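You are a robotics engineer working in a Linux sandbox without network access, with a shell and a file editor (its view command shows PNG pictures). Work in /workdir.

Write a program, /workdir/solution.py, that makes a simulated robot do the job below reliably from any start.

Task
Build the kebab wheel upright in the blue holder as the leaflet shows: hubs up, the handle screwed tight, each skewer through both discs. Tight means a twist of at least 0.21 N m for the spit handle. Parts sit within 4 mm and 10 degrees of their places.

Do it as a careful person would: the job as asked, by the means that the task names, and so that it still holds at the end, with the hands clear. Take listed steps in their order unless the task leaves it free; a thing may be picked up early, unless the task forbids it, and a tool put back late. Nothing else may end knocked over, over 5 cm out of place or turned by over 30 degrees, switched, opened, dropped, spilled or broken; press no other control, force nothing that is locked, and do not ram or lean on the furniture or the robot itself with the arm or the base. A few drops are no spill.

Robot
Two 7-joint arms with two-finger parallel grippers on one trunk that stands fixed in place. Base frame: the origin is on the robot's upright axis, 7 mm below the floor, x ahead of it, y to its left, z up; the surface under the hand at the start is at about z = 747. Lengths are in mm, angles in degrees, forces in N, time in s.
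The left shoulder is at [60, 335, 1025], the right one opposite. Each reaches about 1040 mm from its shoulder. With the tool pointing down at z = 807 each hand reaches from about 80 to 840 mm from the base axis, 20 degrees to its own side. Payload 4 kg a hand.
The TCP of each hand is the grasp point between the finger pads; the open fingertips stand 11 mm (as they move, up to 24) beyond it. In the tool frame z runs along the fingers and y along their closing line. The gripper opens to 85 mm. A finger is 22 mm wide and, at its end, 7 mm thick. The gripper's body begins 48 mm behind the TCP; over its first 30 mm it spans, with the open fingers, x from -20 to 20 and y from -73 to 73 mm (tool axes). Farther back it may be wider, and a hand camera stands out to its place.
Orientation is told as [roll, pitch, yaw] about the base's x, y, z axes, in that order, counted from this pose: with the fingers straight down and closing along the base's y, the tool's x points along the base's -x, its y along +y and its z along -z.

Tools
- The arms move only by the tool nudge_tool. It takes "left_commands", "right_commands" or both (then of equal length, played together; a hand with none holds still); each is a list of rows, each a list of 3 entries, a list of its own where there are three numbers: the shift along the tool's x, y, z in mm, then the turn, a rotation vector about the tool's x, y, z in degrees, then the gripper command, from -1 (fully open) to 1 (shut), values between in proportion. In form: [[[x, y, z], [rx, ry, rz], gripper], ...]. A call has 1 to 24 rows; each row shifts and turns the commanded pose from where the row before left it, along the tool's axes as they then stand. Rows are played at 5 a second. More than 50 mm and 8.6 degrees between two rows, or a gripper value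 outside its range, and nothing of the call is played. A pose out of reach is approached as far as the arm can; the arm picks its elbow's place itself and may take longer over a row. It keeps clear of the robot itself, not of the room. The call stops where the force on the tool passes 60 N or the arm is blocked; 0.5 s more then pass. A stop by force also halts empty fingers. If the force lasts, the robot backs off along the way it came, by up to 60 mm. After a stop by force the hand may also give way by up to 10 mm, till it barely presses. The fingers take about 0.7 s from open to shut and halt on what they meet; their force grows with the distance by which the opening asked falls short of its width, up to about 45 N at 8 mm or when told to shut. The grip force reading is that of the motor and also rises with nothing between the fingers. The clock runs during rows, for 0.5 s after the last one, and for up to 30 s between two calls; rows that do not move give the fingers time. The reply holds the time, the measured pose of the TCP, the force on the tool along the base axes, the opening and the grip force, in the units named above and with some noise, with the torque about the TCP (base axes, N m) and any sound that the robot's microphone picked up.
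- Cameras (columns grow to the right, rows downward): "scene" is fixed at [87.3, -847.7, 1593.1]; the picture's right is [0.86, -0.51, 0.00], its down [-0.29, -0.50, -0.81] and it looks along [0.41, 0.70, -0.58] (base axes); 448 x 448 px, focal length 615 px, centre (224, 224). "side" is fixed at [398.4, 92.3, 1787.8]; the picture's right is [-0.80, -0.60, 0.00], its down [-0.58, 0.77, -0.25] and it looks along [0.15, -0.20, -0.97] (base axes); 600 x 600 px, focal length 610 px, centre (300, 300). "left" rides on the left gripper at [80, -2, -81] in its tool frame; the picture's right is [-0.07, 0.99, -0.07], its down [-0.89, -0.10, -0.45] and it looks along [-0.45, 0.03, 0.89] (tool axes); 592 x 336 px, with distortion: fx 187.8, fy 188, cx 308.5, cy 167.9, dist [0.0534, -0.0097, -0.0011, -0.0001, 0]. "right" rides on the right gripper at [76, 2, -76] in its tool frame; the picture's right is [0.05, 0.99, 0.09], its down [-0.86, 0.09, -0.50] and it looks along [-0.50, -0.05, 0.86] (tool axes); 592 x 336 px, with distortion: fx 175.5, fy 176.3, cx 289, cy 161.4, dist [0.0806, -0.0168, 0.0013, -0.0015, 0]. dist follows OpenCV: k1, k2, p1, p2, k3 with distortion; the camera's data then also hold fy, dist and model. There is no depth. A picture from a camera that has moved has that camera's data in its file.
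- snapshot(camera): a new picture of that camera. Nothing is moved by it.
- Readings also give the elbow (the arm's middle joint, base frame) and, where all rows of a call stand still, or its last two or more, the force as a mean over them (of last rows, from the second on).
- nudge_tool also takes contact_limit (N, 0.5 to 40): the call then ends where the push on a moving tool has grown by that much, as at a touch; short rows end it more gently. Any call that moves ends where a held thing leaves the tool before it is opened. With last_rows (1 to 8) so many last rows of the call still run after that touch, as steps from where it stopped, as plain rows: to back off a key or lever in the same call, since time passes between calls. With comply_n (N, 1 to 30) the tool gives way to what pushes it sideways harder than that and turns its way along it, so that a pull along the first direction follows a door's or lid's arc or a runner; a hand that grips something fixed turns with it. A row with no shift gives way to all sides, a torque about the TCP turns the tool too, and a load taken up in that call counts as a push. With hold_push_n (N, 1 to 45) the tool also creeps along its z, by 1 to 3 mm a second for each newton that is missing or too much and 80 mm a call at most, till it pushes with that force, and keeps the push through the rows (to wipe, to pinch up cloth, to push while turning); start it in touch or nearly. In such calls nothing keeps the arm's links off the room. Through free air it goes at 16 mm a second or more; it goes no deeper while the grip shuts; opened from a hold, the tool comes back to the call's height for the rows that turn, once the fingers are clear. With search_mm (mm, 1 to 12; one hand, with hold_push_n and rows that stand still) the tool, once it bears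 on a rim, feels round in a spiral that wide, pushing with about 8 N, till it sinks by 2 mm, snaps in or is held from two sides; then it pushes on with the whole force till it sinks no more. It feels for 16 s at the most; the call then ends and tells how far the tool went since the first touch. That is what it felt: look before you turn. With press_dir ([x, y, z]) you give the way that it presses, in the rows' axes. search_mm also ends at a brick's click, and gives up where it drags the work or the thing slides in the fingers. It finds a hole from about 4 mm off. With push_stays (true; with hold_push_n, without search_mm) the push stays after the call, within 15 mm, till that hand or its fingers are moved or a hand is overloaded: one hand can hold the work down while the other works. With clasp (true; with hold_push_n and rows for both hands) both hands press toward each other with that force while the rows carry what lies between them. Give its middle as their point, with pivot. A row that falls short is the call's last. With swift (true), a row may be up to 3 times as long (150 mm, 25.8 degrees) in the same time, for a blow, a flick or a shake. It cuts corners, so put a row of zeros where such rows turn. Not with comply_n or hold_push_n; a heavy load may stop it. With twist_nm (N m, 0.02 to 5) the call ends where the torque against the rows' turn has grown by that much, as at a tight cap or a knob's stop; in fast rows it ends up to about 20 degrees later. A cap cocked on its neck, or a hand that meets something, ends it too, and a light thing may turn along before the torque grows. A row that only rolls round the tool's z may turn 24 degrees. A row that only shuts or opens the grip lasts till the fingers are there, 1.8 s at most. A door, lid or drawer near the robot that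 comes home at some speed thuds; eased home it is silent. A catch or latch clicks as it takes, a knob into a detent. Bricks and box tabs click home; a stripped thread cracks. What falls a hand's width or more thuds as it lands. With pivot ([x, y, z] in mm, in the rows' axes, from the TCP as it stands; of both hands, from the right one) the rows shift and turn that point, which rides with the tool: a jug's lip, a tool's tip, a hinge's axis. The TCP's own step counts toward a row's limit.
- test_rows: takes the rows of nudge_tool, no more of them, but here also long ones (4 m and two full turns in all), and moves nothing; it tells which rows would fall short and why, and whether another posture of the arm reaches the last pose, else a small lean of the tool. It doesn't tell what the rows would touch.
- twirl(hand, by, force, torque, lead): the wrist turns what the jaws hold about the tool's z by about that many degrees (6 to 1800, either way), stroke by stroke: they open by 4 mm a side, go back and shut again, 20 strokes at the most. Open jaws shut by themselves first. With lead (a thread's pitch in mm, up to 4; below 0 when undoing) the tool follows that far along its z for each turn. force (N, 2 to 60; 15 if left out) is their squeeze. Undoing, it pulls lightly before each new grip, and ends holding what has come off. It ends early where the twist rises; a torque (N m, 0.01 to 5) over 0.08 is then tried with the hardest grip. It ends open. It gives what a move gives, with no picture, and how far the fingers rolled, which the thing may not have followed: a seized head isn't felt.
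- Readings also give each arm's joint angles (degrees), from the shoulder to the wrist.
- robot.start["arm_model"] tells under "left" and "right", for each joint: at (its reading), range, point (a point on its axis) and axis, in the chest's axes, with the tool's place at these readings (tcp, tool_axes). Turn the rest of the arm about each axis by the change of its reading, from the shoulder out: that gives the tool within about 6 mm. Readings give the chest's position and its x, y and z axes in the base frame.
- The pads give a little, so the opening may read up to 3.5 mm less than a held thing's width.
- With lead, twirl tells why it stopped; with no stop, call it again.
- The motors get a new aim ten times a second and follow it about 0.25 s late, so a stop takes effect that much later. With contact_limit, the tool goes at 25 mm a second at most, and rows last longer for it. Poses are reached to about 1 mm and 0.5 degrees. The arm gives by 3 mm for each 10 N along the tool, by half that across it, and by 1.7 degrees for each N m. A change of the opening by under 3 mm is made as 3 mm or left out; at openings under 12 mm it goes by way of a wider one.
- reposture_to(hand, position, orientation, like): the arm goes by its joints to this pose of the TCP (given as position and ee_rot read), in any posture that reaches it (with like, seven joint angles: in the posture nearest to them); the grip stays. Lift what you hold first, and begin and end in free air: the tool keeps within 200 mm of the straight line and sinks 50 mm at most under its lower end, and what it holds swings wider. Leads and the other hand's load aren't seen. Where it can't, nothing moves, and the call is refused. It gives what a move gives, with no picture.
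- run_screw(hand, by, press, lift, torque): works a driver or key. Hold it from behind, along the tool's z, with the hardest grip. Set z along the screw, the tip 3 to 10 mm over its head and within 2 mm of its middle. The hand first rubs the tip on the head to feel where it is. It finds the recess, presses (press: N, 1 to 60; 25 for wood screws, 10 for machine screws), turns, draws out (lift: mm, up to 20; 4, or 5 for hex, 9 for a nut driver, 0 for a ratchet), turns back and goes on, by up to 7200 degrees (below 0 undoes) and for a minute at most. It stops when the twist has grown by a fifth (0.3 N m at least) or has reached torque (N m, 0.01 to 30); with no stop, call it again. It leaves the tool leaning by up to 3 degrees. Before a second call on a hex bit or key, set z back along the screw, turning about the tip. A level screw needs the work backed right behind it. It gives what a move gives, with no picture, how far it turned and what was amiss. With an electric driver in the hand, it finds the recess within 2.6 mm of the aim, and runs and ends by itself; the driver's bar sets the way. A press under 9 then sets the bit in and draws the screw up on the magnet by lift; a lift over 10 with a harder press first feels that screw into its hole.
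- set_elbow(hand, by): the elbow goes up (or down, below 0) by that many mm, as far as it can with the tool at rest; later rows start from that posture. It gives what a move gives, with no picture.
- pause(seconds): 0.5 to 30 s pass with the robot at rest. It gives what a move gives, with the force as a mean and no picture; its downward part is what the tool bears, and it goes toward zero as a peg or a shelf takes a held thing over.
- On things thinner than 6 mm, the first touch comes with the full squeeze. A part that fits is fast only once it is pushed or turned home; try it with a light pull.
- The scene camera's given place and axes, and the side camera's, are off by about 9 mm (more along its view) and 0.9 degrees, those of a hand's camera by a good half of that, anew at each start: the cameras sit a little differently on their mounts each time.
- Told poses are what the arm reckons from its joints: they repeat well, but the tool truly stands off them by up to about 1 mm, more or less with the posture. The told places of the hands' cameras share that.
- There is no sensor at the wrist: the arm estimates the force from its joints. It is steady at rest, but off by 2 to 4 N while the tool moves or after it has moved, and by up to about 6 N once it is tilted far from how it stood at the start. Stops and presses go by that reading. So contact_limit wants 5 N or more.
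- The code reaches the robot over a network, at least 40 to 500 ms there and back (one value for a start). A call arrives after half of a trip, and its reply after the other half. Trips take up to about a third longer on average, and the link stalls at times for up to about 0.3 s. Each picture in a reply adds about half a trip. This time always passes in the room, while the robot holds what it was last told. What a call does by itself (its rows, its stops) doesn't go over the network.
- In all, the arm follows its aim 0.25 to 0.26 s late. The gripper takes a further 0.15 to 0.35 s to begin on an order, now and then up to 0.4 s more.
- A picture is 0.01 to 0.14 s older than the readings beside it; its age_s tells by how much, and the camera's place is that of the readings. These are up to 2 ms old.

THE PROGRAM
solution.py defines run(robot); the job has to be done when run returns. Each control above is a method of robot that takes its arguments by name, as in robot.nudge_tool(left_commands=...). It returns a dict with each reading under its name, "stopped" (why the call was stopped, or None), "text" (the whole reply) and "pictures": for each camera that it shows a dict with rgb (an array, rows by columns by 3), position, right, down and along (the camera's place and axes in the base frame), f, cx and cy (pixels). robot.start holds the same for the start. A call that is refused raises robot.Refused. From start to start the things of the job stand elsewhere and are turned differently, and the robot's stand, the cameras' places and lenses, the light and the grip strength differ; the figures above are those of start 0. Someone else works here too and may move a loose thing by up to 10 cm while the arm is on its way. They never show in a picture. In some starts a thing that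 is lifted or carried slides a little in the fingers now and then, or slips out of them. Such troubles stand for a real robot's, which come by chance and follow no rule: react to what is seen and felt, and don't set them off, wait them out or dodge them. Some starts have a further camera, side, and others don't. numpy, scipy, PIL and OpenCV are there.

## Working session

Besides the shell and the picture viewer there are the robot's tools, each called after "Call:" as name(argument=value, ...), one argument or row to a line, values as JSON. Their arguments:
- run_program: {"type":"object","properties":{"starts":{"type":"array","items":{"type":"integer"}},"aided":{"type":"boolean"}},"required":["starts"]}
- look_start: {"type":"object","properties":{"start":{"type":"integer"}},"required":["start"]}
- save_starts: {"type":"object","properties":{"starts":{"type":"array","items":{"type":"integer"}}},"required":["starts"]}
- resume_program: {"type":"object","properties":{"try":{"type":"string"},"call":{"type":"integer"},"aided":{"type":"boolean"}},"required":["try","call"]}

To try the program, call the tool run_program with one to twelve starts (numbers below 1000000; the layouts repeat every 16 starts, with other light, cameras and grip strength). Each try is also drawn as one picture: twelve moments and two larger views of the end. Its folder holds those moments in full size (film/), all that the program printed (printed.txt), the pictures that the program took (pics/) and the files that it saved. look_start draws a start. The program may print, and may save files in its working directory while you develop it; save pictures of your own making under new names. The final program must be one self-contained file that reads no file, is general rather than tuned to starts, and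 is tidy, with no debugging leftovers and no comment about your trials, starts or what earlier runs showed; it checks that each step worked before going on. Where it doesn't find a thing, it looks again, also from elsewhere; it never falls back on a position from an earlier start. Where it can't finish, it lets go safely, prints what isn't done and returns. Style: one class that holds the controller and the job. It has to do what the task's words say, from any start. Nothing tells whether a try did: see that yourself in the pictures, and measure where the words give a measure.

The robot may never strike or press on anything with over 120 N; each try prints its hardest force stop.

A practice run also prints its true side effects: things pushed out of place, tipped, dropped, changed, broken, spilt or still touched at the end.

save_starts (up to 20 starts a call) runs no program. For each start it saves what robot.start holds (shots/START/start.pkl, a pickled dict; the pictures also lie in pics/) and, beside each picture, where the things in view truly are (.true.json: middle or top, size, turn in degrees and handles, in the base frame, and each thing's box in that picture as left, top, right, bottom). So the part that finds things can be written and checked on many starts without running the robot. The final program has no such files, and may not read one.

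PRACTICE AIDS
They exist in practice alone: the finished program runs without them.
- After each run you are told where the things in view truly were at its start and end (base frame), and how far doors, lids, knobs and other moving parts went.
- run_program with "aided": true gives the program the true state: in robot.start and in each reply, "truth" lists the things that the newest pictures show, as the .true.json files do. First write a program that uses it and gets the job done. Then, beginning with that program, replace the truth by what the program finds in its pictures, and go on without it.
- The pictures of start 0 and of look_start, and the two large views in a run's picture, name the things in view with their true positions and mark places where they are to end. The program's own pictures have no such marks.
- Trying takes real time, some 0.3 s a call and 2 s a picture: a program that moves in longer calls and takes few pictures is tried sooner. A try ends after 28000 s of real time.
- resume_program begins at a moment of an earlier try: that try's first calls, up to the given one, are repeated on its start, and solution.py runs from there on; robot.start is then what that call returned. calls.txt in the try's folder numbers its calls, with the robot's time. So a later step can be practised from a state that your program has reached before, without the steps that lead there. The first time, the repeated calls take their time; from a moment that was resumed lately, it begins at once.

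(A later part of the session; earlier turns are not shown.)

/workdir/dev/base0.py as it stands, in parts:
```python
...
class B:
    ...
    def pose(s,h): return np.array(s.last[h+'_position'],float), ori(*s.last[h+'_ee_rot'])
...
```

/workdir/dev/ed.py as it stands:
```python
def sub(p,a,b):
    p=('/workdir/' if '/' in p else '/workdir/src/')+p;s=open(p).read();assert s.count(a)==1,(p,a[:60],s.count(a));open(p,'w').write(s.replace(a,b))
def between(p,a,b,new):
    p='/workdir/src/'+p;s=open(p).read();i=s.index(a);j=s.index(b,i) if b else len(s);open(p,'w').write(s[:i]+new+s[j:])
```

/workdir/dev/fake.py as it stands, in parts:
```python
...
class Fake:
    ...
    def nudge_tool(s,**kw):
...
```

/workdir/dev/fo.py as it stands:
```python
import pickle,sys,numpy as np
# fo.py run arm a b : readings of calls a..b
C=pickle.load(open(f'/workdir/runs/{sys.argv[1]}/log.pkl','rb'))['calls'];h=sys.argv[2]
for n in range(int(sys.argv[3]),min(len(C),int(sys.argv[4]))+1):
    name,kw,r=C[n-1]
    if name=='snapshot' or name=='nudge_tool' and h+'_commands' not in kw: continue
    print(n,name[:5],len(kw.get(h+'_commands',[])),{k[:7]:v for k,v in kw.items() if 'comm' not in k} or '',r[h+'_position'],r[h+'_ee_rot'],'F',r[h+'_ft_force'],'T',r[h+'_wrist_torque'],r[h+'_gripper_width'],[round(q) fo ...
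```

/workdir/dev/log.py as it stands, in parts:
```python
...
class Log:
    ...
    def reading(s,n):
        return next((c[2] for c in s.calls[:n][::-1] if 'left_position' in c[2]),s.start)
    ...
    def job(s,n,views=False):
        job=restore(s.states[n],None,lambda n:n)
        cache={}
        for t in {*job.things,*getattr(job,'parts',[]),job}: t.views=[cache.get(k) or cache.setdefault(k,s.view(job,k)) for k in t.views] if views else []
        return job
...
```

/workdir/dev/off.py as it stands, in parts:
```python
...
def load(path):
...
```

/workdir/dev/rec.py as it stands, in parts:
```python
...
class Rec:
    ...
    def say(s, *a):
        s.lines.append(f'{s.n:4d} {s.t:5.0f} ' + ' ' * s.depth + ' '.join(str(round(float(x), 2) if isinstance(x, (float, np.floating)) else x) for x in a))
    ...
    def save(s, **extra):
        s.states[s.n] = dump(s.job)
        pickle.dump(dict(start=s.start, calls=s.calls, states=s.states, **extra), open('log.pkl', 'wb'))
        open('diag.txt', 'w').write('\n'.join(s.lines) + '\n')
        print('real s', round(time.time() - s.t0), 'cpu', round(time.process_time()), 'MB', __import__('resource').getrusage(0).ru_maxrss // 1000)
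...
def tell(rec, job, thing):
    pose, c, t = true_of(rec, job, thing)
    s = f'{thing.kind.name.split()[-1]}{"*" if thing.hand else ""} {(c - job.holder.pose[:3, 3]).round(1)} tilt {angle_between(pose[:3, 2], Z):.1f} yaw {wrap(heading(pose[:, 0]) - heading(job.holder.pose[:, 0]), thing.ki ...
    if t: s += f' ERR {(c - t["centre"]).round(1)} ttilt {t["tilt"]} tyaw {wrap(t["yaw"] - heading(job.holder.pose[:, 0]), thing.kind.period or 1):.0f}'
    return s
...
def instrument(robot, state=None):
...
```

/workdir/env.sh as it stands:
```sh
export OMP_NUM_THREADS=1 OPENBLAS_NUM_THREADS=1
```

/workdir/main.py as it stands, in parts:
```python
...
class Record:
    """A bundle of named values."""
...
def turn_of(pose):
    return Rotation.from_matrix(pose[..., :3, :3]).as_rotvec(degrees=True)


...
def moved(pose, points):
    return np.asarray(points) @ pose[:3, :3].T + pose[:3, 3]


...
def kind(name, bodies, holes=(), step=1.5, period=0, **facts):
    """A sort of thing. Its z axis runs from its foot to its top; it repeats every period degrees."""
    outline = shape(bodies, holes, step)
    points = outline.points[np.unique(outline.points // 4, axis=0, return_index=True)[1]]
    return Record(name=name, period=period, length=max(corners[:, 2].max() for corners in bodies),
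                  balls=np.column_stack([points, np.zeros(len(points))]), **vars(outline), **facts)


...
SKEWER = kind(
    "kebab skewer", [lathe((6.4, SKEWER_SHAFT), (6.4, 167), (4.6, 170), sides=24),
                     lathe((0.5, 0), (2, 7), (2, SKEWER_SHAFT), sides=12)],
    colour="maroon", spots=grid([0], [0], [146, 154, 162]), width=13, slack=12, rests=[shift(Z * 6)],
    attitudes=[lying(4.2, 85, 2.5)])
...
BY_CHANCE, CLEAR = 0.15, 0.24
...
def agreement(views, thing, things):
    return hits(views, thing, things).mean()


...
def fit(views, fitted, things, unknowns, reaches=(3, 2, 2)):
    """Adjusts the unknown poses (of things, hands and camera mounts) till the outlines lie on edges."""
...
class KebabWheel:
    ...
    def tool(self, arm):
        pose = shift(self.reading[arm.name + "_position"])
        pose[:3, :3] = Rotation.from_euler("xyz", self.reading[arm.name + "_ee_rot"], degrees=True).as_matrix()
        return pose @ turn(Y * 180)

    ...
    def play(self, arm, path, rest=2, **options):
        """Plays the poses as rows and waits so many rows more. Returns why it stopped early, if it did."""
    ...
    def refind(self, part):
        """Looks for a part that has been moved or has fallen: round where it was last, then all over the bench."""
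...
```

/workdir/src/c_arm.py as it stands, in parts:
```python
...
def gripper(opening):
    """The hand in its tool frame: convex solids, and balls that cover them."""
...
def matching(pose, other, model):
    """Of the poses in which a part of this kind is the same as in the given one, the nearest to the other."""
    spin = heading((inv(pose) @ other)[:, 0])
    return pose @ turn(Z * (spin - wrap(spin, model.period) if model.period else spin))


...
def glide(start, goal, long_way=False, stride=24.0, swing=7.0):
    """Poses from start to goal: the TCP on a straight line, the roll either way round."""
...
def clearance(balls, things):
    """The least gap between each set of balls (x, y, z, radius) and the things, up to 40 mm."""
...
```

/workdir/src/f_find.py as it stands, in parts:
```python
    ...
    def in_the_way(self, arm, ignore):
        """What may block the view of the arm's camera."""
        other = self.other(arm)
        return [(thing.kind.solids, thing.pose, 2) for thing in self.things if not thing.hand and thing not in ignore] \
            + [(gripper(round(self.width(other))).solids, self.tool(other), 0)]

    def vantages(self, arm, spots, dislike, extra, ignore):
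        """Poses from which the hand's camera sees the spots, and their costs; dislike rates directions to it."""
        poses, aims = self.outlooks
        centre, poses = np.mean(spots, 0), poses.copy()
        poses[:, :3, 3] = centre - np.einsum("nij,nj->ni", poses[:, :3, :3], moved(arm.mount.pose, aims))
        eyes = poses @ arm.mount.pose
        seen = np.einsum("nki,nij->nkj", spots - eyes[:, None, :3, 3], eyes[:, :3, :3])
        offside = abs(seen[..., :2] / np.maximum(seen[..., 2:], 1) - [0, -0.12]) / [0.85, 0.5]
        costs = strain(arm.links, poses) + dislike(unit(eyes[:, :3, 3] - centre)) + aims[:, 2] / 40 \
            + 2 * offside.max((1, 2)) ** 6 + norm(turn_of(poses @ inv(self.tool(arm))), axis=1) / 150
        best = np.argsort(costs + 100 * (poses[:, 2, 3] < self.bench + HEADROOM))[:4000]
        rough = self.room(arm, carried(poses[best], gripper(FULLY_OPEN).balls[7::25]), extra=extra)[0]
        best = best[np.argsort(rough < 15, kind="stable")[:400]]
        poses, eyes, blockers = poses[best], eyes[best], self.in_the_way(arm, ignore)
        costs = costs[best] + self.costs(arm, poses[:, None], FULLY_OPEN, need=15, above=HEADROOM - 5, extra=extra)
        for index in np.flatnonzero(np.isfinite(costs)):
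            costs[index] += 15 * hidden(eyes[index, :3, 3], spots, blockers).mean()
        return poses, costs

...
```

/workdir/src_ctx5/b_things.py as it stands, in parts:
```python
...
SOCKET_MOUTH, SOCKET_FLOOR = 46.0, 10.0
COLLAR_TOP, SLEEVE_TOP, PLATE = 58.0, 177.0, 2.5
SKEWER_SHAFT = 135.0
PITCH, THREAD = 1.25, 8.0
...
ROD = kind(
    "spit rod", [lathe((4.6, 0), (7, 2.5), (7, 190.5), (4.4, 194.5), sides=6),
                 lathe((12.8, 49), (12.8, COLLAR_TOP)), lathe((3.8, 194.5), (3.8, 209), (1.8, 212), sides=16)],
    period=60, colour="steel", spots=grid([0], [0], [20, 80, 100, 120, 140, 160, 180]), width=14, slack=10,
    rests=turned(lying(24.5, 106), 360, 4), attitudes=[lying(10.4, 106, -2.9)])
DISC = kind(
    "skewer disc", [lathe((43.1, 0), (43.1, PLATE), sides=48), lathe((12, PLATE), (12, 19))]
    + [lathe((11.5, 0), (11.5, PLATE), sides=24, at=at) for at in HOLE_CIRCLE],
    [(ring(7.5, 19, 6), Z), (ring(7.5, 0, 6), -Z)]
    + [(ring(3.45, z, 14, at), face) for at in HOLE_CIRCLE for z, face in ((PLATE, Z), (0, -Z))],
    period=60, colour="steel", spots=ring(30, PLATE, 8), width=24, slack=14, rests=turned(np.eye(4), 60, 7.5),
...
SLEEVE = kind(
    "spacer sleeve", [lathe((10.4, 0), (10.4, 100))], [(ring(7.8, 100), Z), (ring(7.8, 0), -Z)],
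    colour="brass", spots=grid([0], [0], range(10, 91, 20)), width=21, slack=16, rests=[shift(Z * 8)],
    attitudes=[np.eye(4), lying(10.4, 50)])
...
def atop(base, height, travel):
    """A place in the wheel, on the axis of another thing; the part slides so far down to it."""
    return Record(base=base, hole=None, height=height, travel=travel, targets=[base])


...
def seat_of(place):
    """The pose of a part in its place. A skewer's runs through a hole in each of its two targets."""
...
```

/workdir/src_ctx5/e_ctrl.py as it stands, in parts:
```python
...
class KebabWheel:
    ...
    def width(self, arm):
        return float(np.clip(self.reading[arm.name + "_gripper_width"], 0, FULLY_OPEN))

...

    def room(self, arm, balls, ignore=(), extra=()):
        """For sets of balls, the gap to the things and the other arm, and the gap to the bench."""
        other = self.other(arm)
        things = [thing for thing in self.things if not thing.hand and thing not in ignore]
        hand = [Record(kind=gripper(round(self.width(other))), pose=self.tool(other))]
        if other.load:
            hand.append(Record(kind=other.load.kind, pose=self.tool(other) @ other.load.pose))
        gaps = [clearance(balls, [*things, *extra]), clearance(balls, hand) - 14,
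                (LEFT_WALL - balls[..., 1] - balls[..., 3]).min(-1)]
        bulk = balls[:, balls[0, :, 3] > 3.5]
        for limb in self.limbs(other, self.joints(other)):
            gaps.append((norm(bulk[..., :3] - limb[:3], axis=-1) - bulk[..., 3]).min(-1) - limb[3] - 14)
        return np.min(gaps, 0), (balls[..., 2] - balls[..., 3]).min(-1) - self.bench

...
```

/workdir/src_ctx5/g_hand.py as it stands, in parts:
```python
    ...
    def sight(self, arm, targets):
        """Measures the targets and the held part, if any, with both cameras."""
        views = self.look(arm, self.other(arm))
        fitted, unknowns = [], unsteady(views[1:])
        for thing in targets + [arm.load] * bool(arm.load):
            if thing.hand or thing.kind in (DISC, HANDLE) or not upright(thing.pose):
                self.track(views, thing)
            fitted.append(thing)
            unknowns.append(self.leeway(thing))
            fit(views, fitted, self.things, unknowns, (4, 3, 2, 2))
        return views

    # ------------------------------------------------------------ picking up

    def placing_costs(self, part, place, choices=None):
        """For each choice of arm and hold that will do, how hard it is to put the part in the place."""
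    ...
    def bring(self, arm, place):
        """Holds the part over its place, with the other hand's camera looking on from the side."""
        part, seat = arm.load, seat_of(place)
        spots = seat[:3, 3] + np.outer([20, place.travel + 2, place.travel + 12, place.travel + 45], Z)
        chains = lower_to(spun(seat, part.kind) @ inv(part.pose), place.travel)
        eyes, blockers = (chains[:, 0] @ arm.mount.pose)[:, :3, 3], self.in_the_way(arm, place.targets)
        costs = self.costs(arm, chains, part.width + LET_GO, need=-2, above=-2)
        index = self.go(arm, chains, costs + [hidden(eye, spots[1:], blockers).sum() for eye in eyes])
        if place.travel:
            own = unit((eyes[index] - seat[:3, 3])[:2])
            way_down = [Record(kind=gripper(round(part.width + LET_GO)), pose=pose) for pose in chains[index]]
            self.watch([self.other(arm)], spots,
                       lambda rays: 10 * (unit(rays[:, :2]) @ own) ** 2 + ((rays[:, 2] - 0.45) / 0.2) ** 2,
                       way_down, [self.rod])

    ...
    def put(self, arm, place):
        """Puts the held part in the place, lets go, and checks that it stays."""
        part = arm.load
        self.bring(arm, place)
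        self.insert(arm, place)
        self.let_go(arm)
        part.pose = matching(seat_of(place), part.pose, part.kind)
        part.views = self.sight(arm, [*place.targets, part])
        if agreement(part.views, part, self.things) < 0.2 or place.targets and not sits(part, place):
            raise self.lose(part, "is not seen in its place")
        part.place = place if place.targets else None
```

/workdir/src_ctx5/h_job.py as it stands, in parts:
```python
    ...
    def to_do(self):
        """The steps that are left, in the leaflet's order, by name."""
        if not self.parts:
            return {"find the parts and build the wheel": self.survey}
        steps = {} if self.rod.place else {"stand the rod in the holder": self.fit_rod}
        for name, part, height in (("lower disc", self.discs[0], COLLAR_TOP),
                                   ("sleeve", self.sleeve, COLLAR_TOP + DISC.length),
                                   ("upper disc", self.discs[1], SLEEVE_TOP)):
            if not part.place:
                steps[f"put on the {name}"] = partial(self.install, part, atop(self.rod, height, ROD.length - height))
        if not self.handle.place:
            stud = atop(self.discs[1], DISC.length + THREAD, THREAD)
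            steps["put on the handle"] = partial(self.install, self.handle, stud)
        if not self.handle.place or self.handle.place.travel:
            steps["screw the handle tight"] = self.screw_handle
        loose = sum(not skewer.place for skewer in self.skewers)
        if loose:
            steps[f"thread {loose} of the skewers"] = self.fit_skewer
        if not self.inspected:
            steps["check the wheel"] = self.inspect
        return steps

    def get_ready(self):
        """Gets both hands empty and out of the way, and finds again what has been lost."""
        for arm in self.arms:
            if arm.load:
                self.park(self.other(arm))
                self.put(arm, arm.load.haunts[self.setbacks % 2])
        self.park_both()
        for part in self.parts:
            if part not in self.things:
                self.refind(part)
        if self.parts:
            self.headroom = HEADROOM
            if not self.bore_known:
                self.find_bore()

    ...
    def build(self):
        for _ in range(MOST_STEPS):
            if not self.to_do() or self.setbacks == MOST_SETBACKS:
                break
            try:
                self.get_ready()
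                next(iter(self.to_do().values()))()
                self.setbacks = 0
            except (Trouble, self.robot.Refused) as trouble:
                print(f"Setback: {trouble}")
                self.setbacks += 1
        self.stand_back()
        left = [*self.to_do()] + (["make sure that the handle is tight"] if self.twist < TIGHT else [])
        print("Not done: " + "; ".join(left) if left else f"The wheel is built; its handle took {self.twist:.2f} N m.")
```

View /workdir/view/a.png

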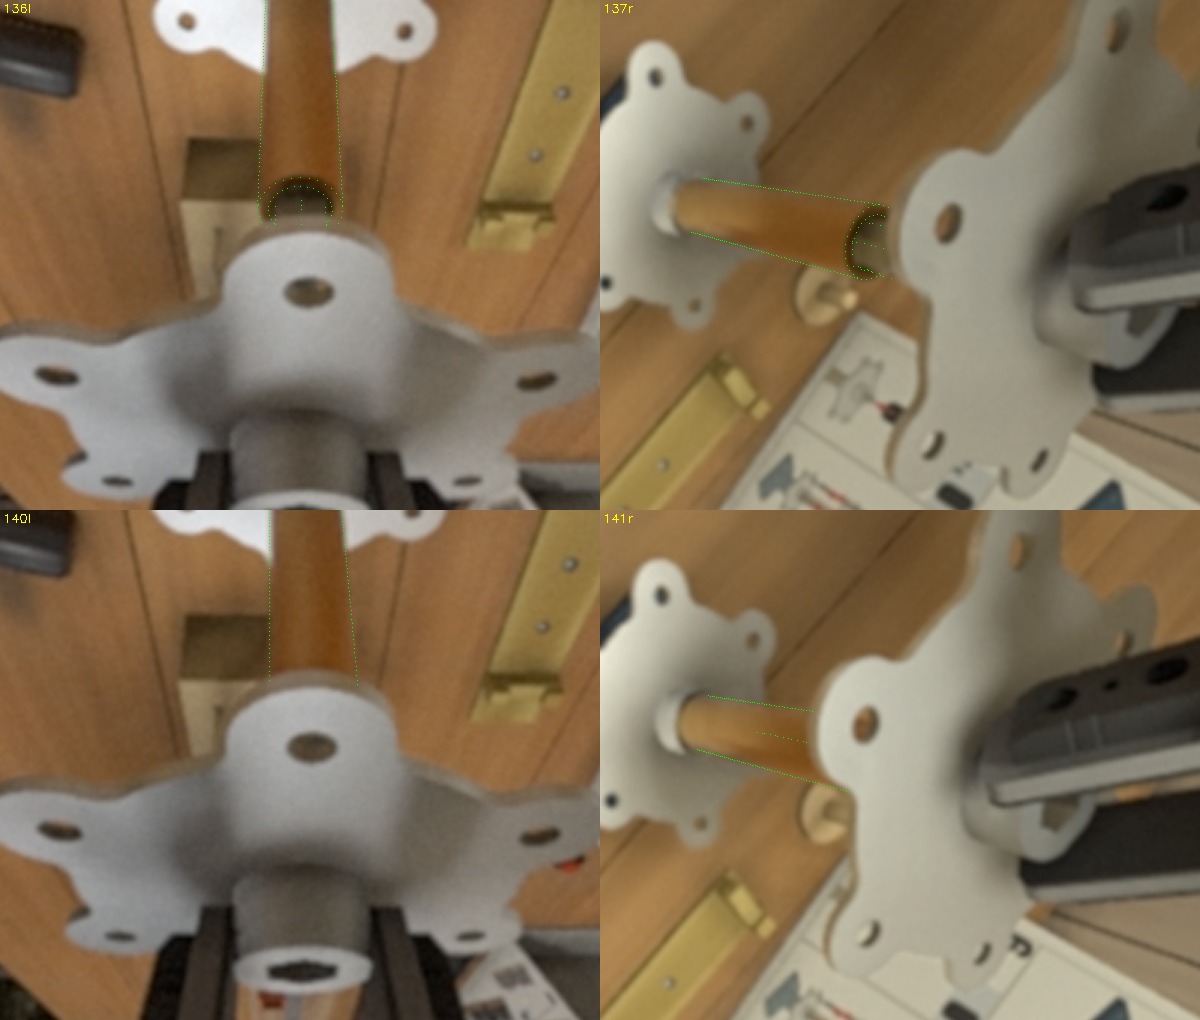

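```bash
cd /workdir; . ./env.sh; grep -n -B4 "put the skewer disc slipped" runs/020_start27/diag.txt runs/020_start35/diag.txt | sed 's/  */ /g; s/runs.020_//' | cut -c1-330; python3 dev/fo.py 020_start27 left 478 485 j| cut -c1-200;  python3 dev/fo.py 020_start27 left 280 285 j| cut -c1-200; grep -A3 "weigh" runs/020_start27/diag.txt runs/020_start35/diag.txt | grep tilt | sed 's/  */ /g; s/runs.020_//' | grep -v watch
```

```text
start27/diag.txt-392- 481 894 TROUBLE in insert the skewer disc doesn't go into its place
start27/diag.txt-393- 481 894 TROUBLE in put the skewer disc doesn't go into its place
start27/diag.txt-394- 482 898 > put
start27/diag.txt-395- 483 904 ! nudge_tool ['heard: thud', 'stopped in row 24 (left hand): the held thing left the tool']
start27/diag.txt:396: 483 904 TROUBLE in put the skewer disc slipped out of the fingers
--
start27/diag.txt-505- 630 1224 measure 0.58 disc [ 29.8 219.6 9.7] tilt 0.1 yaw 14.9
start27/diag.txt-506- 635 1234 take 25.7 41.0
start27/diag.txt-507- 635 1234 > put
start27/diag.txt-508- 636 1237 ! nudge_tool ['heard: thud', 'stopped in row 10 (left hand): the held thing left the tool']
start27/diag.txt:509: 636 1237 TROUBLE in put the skewer disc slipped out of the fingers
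--
start35/diag.txt-88- 151 391 measure 0.56 disc [-228.8 108.8 9.2] tilt 0.0 yaw 5.8
start35/diag.txt-89- 156 402 take 25.6 39.5
start35/diag.txt-90- 156 402 > put
start35/diag.txt-91- 157 404 ! nudge_tool ['heard: thud', 'stopped in row 6 (left hand): the held thing left the tool']
start35/diag.txt:92: 157 404 TROUBLE in put the skewer disc slipped out of the fingers
478 nudge 15 {'contact': 14} [606.1, 65.5, 998.3] [-0.2, -34.1, -114.5] F [1.3, -0.1, 1.9] T [0.05, -0.12, 0.03] 25.4 [18, 50, 22, 50, -48, 97, -66] STOP
481 nudge 4 {'contact': 25} [605.1, 65.7, 1005.0] [-0.2, -34.1, -114.0] F [0.8, 0.6, -1.4] T [-0.12, -0.17, -0.01] 25.4 [18, 49, 22, 50, -48, 97, -67] 
483 nudge 24  [597.3, 293.8, 1051.9] [-16.7, -15.1, 97.0] F [-0.4, 0.6, 2.8] T [-0.06, 0.11, -0.17] 0.0 [22, 24, 11, 80, 16, 66, 68] STOP
484 nudge 11  [469.7, 369.8, 1071.9] [0.0, -0.2, 34.9] F [1.2, 1.5, 3.3] T [0.08, -0.02, 0.01] 0.0 [-6, 14, -1, 86, 0, 80, 151] 
485 nudge 2  [470.0, 369.8, 1072.0] [0.0, -0.2, 34.9] F [1.3, 1.5, 3.1] T [0.07, 0.0, 0.01] 85.0 [-6, 14, -1, 86, 0, 80, 151] 
282 nudge 4 {'contact': 25} [606.8, 55.5, 1005.9] [1.6, -12.9, 22.9] F [0.2, 1.3, 0.5] T [-0.05, 0.04, -0.07] 25.7 [34, 39, 3, 59, 10, 76, 123] 
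284 nudge 22  [597.3, 364.4, 800.9] [-0.1, -11.5, 122.4] F [0.1, 1.6, 3.3] T [-0.23, 0.0, -0.05] 25.7 [14, 51, 23, 78, -9, 59, 65] 
start27/diag.txt- 0.56 disc [ 29.6 220.9 10.5] tilt 0.7 yaw 14.9 
start27/diag.txt- 0.22 disc [163.6 168. 219.1] tilt 71.7 yaw 8.6 
start27/diag.txt- 0.18 disc [ 0.9 4.2 69. ] tilt 26.2 yaw -8.4
start27/diag.txt- 0.55 disc [ 29.3 220.6 10.2] tilt 0.3 yaw 14.8
start27/diag.txt- 516 1023 approach 6.52 left [ 39. 253. 79.] az 69 tilt 30 cam 70 w 37.8 F [-0.3, 0.7, 2.4] phi 30
start27/diag.txt- 0.58 disc [ 4.3 187.3 10.6] tilt 0.5 yaw -27.9 
start27/diag.txt- 0.41 disc [-0.8 0.3 62.5] tilt 179.0 yaw -0.1 
start27/diag.txt- 0.02 disc [ -6.2 -3.4 188.1] tilt 2.6 yaw 2.2
start27/diag.txt- 0.57 disc [ 4.2 186.8 10. ] tilt 0.1 yaw -27.9
start27/diag.txt- 670 1362 approach 6.45 left [ 19. 203. 85.] az 47 tilt 20 cam 47 w 38.2 F [0.4, 1.3, 4.0] phi 20
start35/diag.txt- 0.64 disc [-230.4 108.2 9.6] tilt 0.6 yaw -6.5 
start35/diag.txt- 0.24 disc [-371.4 142.9 33.6] tilt 39.9 yaw -12.3 
start35/diag.txt- 0.23 disc [-258. 122.1 102.7] tilt 34.0 yaw 13.8
start35/diag.txt- 0.56 disc [-229.7 108.3 9.2] tilt 0.2 yaw -6.5
start35/diag.txt- 191 524 approach 4.74 right [-206. 71. 71.] az -56 tilt 40 cam -57 w 38.4 F [-0.8, 0.1, 0.8] phi 40
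start35/diag.txt- 0.64 disc [-230.4 109.2 9.6] tilt 0.6 yaw -9.3 
start35/diag.txt- 0.23 disc [-334.1 123.1 64.9] tilt 39.7 yaw 11.3 
start35/diag.txt- 0.23 disc [-256.2 136.5 104.5] tilt 34.1 yaw 26.8
start35/diag.txt- 0.66 disc [-229.8 109.2 9.2] tilt 0.3 yaw -9.5
start35/diag.txt- 230 657 approach 4.93 left [-197. 121. 78.] az 20 tilt 30 cam 20 w 37.6 F [-0.8, 0.4, -1.6] phi 30
start35/diag.txt- 0.45 handle [-82.1 113.7 11.7] tilt 83.7 yaw 14.4 
start35/diag.txt- 0.42 handle [-81.7 113.3 10.9] tilt 97.9 yaw 13.9 
start35/diag.txt- 0.19 handle [ -3.6 186.5 239.9] tilt 99.2 yaw -17.7
start35/diag.txt- 0.52 handle [-81.7 113.6 13.2] tilt 90.1 yaw 15.4 
start35/diag.txt- 0.50 handle [-81.3 112.8 13.5] tilt 91.0 yaw 15.0
```

```bash
cd /workdir; . ./env.sh; cat > dev/slides.py <<'E'
exec(open('/workdir/dev/log.py').read())
for run in sys.argv[1:]:
    try: L=Log(run)
    except Exception: continue
    prev=None;out=[]
    for n in sorted(L.states):
        try: job=L.job(n)
        except Exception: break
        held=[a.load for a in job.arms if a.load]
        if not held: prev=None;continue
        h=held[0]
        if prev is not None and prev.kind is h.kind:
            d=moved(h.pose@inv(prev.pose),h.pinch)-h.pinch;r=turn_of(h.pose@inv(prev.pose))
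            down=job.tool(job.arms[h.hand=='right'])[2,:3]*-1
            if norm(d)>2.5 or abs(r[1])>6: out.append(f'{n} {h.kind.name.split()[-1]} d{d.round(1)} ry {r[1]:.0f}')
        prev=h
    for i,(name,kw,r) in enumerate(L.calls):
        if 'left the tool' in (r.get('stopped') or ''): 
            h='left' if 'left_commands' in kw else 'right'
            out.append(f'{i+1} DROP {r["stopped"][:18]} z {r[h+"_position"][2]:.0f} prev z {L.reading(i)[h+"_position"][2]:.0f}')
    print(run,*out,sep=' | ')
E
python3 dev/slides.py $(cd runs; ls -d 01[2-9]* 020*) 2>&1 | sed 's/  */ /g' | cut -c1-700
```

```text
012_start1
013_start1 | 221 handle d[-8.5 0.9 7.1] ry -2 | 226 handle d[ 6.9 -0.6 -5.9] ry 3 | 234 handle d[-7.8 1.8 6.1] ry -1 | 239 handle d[ 6.2 -1.6 -4.5] ry 1 | 244 handle d[ 1.7 0.1 -1.9] ry -1 | 249 handle d[-2.9 0.5 2.4] ry -0 | 459 skewer d[26.6 0.8 -6.8] ry 4 | 464 skewer d[-19.4 0. 21.7] ry -13 | 469 skewer d[-10.3 -1.1 9.3] ry -16 | 474 skewer d[-14.8 0.2 5. ] ry -14
013_start10 | 53 rod d[-0.6 -0.1 3.2] ry 4 | 66 rod d[ 0.7 -0. -2.5] ry -2 | 71 rod d[-0.5 -0. 3. ] ry 4 | 77 rod d[ 0.3 0. -2.5] ry -1 | 80 rod d[-0.8 -0.1 3.7] ry 5 | 103 rod d[2.1 0.1 4.7] ry 4 | 108 rod d[ 1.3 -0.1 -3.1] ry -2 | 113 DROP stopped in row 3 ( z 885 prev z 885
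013_start11
013_start5 | 44 handle d[-0.3 0.3 0.8] ry -6
013_start7 | 173 handle d[-1.8 -0.2 3.2] ry -11 | 177 handle d[ 1.7 -0.5 -3. ] ry 7 | 190 handle d[ 0.7 -0.6 -1.3] ry 6 | 195 handle d[-1.1 -0. 1.5] ry -7 | 204 handle d[-2.8 0. 4.2] ry -7
016_start0 | 128 rod d[-0. 0.3 -3.7] ry 1 | 132 rod d[-0.6 -0.5 3.2] ry 3 | 40 DROP stopped in row 5 ( z 826 prev z 790
016_start1
016_start10 | 516 skewer d[ 1.5 -0.3 3.2] ry -0 | 69 DROP stopped in row 11 z 1029 prev z 829
016_start2 | 103 sleeve d[ 1. -0.2 2.3] ry -0
016_start4 | 141 disc d[ 0.2 -0. -1.1] ry -10 | 226 disc d[ 1.3 -0.1 2.3] ry 0 | 73 DROP stopped in row 8 ( z 983 prev z 825 | 242 DROP stopped in row 14 z 932 prev z 1001
016_start8 | 615 skewer d[6.1 0.6 5.8] ry -26 | 626 skewer d[ 0.6 -0.5 -12.7] ry 7 | 630 skewer d[-6. 0.5 9.8] ry 13 | 665 skewer d[1.2 0.5 2.5] ry 0
018_start13 | 130 DROP stopped in row 22 z 1029 prev z 830
018_start14
018_start3
019_start10 | 469 skewer d[ 7.6 -0.1 16.7] ry -0 | 41 DROP stopped in row 4 ( z 808 prev z 892
019_start12
019_start6 | 77 rod d[ 0.6 -0.1 -2.6] ry -0 | 105 rod d[-1.2 -0.1 2.4] ry 1
019_start7 | 156 DROP stopped in row 7 ( z 950 prev z 952
019_start8
019_start9 | 42 DROP stopped in row 5 ( z 900 prev z 802
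020_start21 | 44 handle d[-3.2 -0.2 3.5] ry -9
020_start27 | 269 disc d[ 0.7 -0. -2.5] ry -22 | 483 DROP stopped in row 24 z 1052 prev z 1005 | 636 DROP stopped in row 10 z 1007 prev z 800 | 768 DROP stopped in row 5 ( z 828 prev z 790
020_start29
020_start30 | 105 sleeve d[ 9.5 -0.3 6.8] ry -0
020_start31
020_start35 | 133 sleeve d[18.8 0.3 17. ] ry 1 | 585 skewer d[-1.7 0.7 1.9] ry -1 | 157 DROP stopped in row 6 ( z 979 prev z 830 | 197 DROP stopped in row 4 ( z 826 prev z 789
```

```bash
cd /workdir; . ./env.sh; cat > /tmp/e.py <<'E'
exec(open('/workdir/dev/ed.py').read())
sub('e_ctrl.py','''    def room(self, arm, balls, ignore=(), extra=()):
        """For sets of balls, the gap to the things and the other arm, and the gap to the bench."""
        other = self.other(arm)
        things = [thing for thing in self.things if not thing.hand and thing not in ignore]
        hand = [Record(kind=gripper(round(self.width(other))), pose=self.tool(other))]
        if other.load:
            hand.append(Record(kind=other.load.kind, pose=self.tool(other) @ other.load.pose))
        gaps = [clearance(balls, [*things, *extra]), clearance(balls, hand) - 14,
''','''    def resting(self, ignore):
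        return [thing for thing in self.things if not thing.hand and thing not in ignore]

    def hand(self, arm):
        """The gripper and what it holds, as things in the room."""
        tool = self.tool(arm)
        return [Record(kind=gripper(round(self.width(arm))), pose=tool)] \\
            + ([Record(kind=arm.load.kind, pose=tool @ arm.load.pose)] if arm.load else [])

    def room(self, arm, balls, ignore=(), extra=()):
        """For sets of balls, the gap to the things and the other arm, and the gap to the bench."""
        other = self.other(arm)
        gaps = [clearance(balls, [*self.resting(ignore), *extra]), clearance(balls, self.hand(other)) - 14,
''')
between('f_find.py','''        other = self.other(arm)
        return [(thing.kind.solids, thing.pose, 2)''','''
    def vantages''','''        return [(thing.kind.solids, thing.pose, 2) for thing in self.resting(ignore) + self.hand(self.other(arm))]
''')
sub('g_hand.py','part.pose = matching(seat_of(place), part.pose, part.kind)\n        part.views','part.pose = seat_of(place)\n        part.views')
sub('g_hand.py','[20, place.travel + 2, place.travel + 12, place.travel + 45]','[10, place.travel + 2, place.travel + 12, place.travel + 45]')
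between('h_job.py','''        for name, part, height in (("lower disc"''','''        if not self.handle.place:''','''        for name, part, place in (
                ("lower disc", self.discs[0], atop(self.rod, COLLAR_TOP, ROD.length - COLLAR_TOP)),
                ("sleeve", self.sleeve, atop(self.rod, HUB_TOP, ROD.length - HUB_TOP)),
                ("upper disc", self.discs[1], atop(self.sleeve, SLEEVE.length, ROD.length - SLEEVE_TOP)),
                ("handle", self.handle, atop(self.discs[1], DISC.length + THREAD, THREAD))):
            if not part.place:
                steps[f"put on the {name}"] = partial(self.install, part, place)
''')
between('h_job.py','''        if not self.handle.place:
            stud''','''        if not self.handle.place or''','')
sub('b_things.py','COLLAR_TOP, SLEEVE_TOP, PLATE = 58.0, 177.0, 2.5','COLLAR_TOP, HUB_TOP, SLEEVE_TOP, PLATE = 58.0, 77.0, 177.0, 2.5')
E
python3 /tmp/e.py; ./build.sh dev/h_full.py; for r in runs/020* runs/019*; do echo $r $(grep -A9 "install skewer disc" $r/diag.txt | grep "watch\|rod" | sed 's/  */ /g; s/ w .*//; s/.*watch/W/; s/ cam.*//; s/yaw.*/|/' | head -6); done
```

```text
runs/020_start21 W right [ 45. -123. 250.] az -92 tilt 60 0.41 rod [ -0.8 -0.1 115.7] tilt 0.2 | W right [ 13. -146. 310.] az -120 tilt 34 0.15 rod [ -0.3 -0.6 113.4] tilt 0.9 |
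runs/020_start27 W right [ 74. -143. 237.] az -84 tilt 71 0.43 rod [ -0.8 0. 116.4] tilt 0.2 | W right [ -20. -121. 264.] az -130 tilt 31 0.09 rod [ -2.8 -0.9 116. ] tilt 1.3 | W right [-100. -109. 289.] az -118 tilt 21 0.12 rod [ -1.5 -8.1 115.7] tilt 3.4 |
runs/020_start29 W right [-97. -94. 320.] az -149 tilt 34 0.38 rod [ 0. 0. 116.] tilt 0.1 | W right [ 68. -91. 244.] az -88 tilt 49 0.32 rod [ -0.1 -0.3 115.8] tilt 0.3 |
runs/020_start30 W right [ -74. -101. 292.] az -128 tilt 31 0.49 rod [ -0.3 -0.3 116.2] tilt 0.1 | W right [ -4. -129. 265.] az -130 tilt 32 0.31 rod [ -0.4 -0. 116.6] tilt 0.1 |
runs/020_start31 W right [-74. -92. 335.] az 167 tilt 31 0.53 rod [ -0.6 -0. 116.4] tilt 0.2 | W right [-103. -28. 391.] az -111 tilt 57 0.31 rod [ -1.1 -0.7 115.8] tilt 0.6 |
runs/020_start35 W right [-108. -55. 309.] az -150 tilt 31 0.50 rod [ -0.1 0.5 116.1] tilt 0.1 | W right [ -21. -101. 312.] az -130 tilt 39 0.04 rod [ -0. 0.6 116.2] tilt 0.0 |
runs/019_start10 W right [ 14. -150. 216.] az -101 tilt 59 0.49 rod [ -0.6 -0.2 115.5] tilt 0.2 | W right [ 13. -149. 246.] az -100 tilt 59 0.35 rod [ -0.6 0.2 114.6] tilt 0.0 |
runs/019_start12 W right [-112. -27. 300.] az -122 tilt 39 0.50 rod [ -0.4 -0.1 116.3] tilt 0.1 | W right [ 11. -115. 300.] az -123 tilt 48 0.33 rod [ -0.5 -0. 116. ] tilt 0.1 |
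runs/019_start6 W right [105. -90. 268.] az -84 tilt 50 0.51 rod [ -0.1 1.3 115.5] tilt 0.2 | W right [-128. -29. 272.] az 154 tilt 47 0.20 rod [ 0.7 0.7 115.3] tilt 0.6 |
runs/019_start7 W right [ 50. -119. 257.] az -80 tilt 64 0.45 rod [ -0.8 -0.5 115.4] tilt 0.1 | W right [ -89. -104. 293.] az -141 tilt 27 0.25 rod [ -0.7 -0.1 115.5] tilt 0.1 |
runs/019_start8 W right [-112. -59. 310.] az -166 tilt 25 0.51 rod [ 0.1 0.8 116.6] tilt 0.2 | W right [-112. -58. 340.] az -167 tilt 25 0.29 rod [ 0.3 0.9 116.9] tilt 0.2 |
runs/019_start9 W right [-102. -105. 308.] az -154 tilt 26 0.47 rod [ 0.7 -0.5 115.5] tilt 0.1 | W right [-139. -92. 288.] az 171 tilt 37 0.34 rod [ 0.6 -0.2 116.1] tilt 0.1 |
```

```bash
cd /workdir; . ./env.sh; cat > /tmp/e.py <<'E'
exec(open('/workdir/dev/ed.py').read())
sub('g_hand.py','''            fit(views, fitted, self.things, unknowns, (4, 3, 2, 2))
        return views
''','''            fit(views, fitted, self.things, unknowns, (4, 3, 2, 2))
        for thing, unknown in zip(fitted, unknowns[1:]):
            if agreement(views, thing, self.things) < BY_CHANCE:
                thing.pose = unknown.start
        return views
''')
sub('g_hand.py','"""Measures the targets and the held part, if any, with both cameras."""','"""Measures the targets and the held part, if any, with both cameras, as far as they are clearly seen."""')
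sub('h_job.py','''                self.refind(part)
''','''                self.refind(part)
            elif part.place and self.setbacks > 1:
                part.pose = matching(seat_of(part.place), part.pose, part.kind)
''')
E
python3 /tmp/e.py; cat > dev/h_chaos.py <<'E'
def chaos(rec, job, plan, rng):
    go = job.go
    def go2(arm, chains, costs=(0,), most=25):
        part = arm.load
        if part is None or not plan.get(part.kind.name): return go(arm, chains, costs, most)
        i = job.parts.index(part)
        if part.kind is SKEWER and rng.random() > 0.5: return go(arm, chains, costs, most)
        if i == 1 and plan[part.kind.name] <= 2: return go(arm, chains, costs, most)
        plan[part.kind.name] -= 1
        follow = job.follow
        def cut(arm, path, **k):
            del job.follow
            n = int(min(len(path), rng.integers(3, 25)))
            grip = arm.opening
            poses = [job.tool(arm), *path[:n]]
            steps = [inv(a) @ b for a, b in zip(poses, poses[1:])]
            rows = [[s[:3, 3].round(3).tolist(), turn_of(s).round(4).tolist(), 1.0] for s in steps]
            for r in rows[-3:]: r[2] = 1 - 2 * (part.width + 5) / 85
            job.reading = job.robot.nudge_tool(**{arm.name + '_commands': rows})
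            rec.say('CHAOS drop', n, 'of', len(path), tell(rec, job, part))
            job.play(arm, [], rest=3)
            rec.say('CHAOS: still held')
            follow(arm, glide(job.tool(arm), path[n - 1]) + path[n:])
        job.follow = cut
        try: return go(arm, chains, costs, most)
        finally: vars(job).pop('follow', None)
    job.go = go2
def run(robot):
    rec, job = instrument(robot)
    rng = np.random.default_rng(int(abs(robot.start['left_position'][0]) * 10))
    chaos(rec, job, dict(PLAN), rng)
    todo = job.to_do
    job.to_do = lambda: {} if job.parts and STOP(job) else todo()
    try: job.build()
    except Exception: print(traceback.format_exc()[-600:])
    finally: rec.save()
E
cat > dev/h_x.py <<'E'
PLAN = {'skewer disc': 4, 'spacer sleeve': 0, 'spit handle': 3}
STOP = lambda job: job.handle.place
E
./build.sh dev/h_x.py dev/h_chaos.py; sed -i 's/if not self.to_do() or self.setbacks == MOST_SETBACKS/&/' src/h_job.py; time dev/par.sh dev/tf.py 11 6
```

```text
The wheel is built; its handle took 0.40 N m.
11 73 sim 996 aside 0 elbow 3 strokes 15
The wheel is built; its handle took 0.40 N m.
6 74 sim 1010 aside 1 elbow 1 strokes 15
real	1m15.786s
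user	2m29.223s
sys	0m0.501s
```

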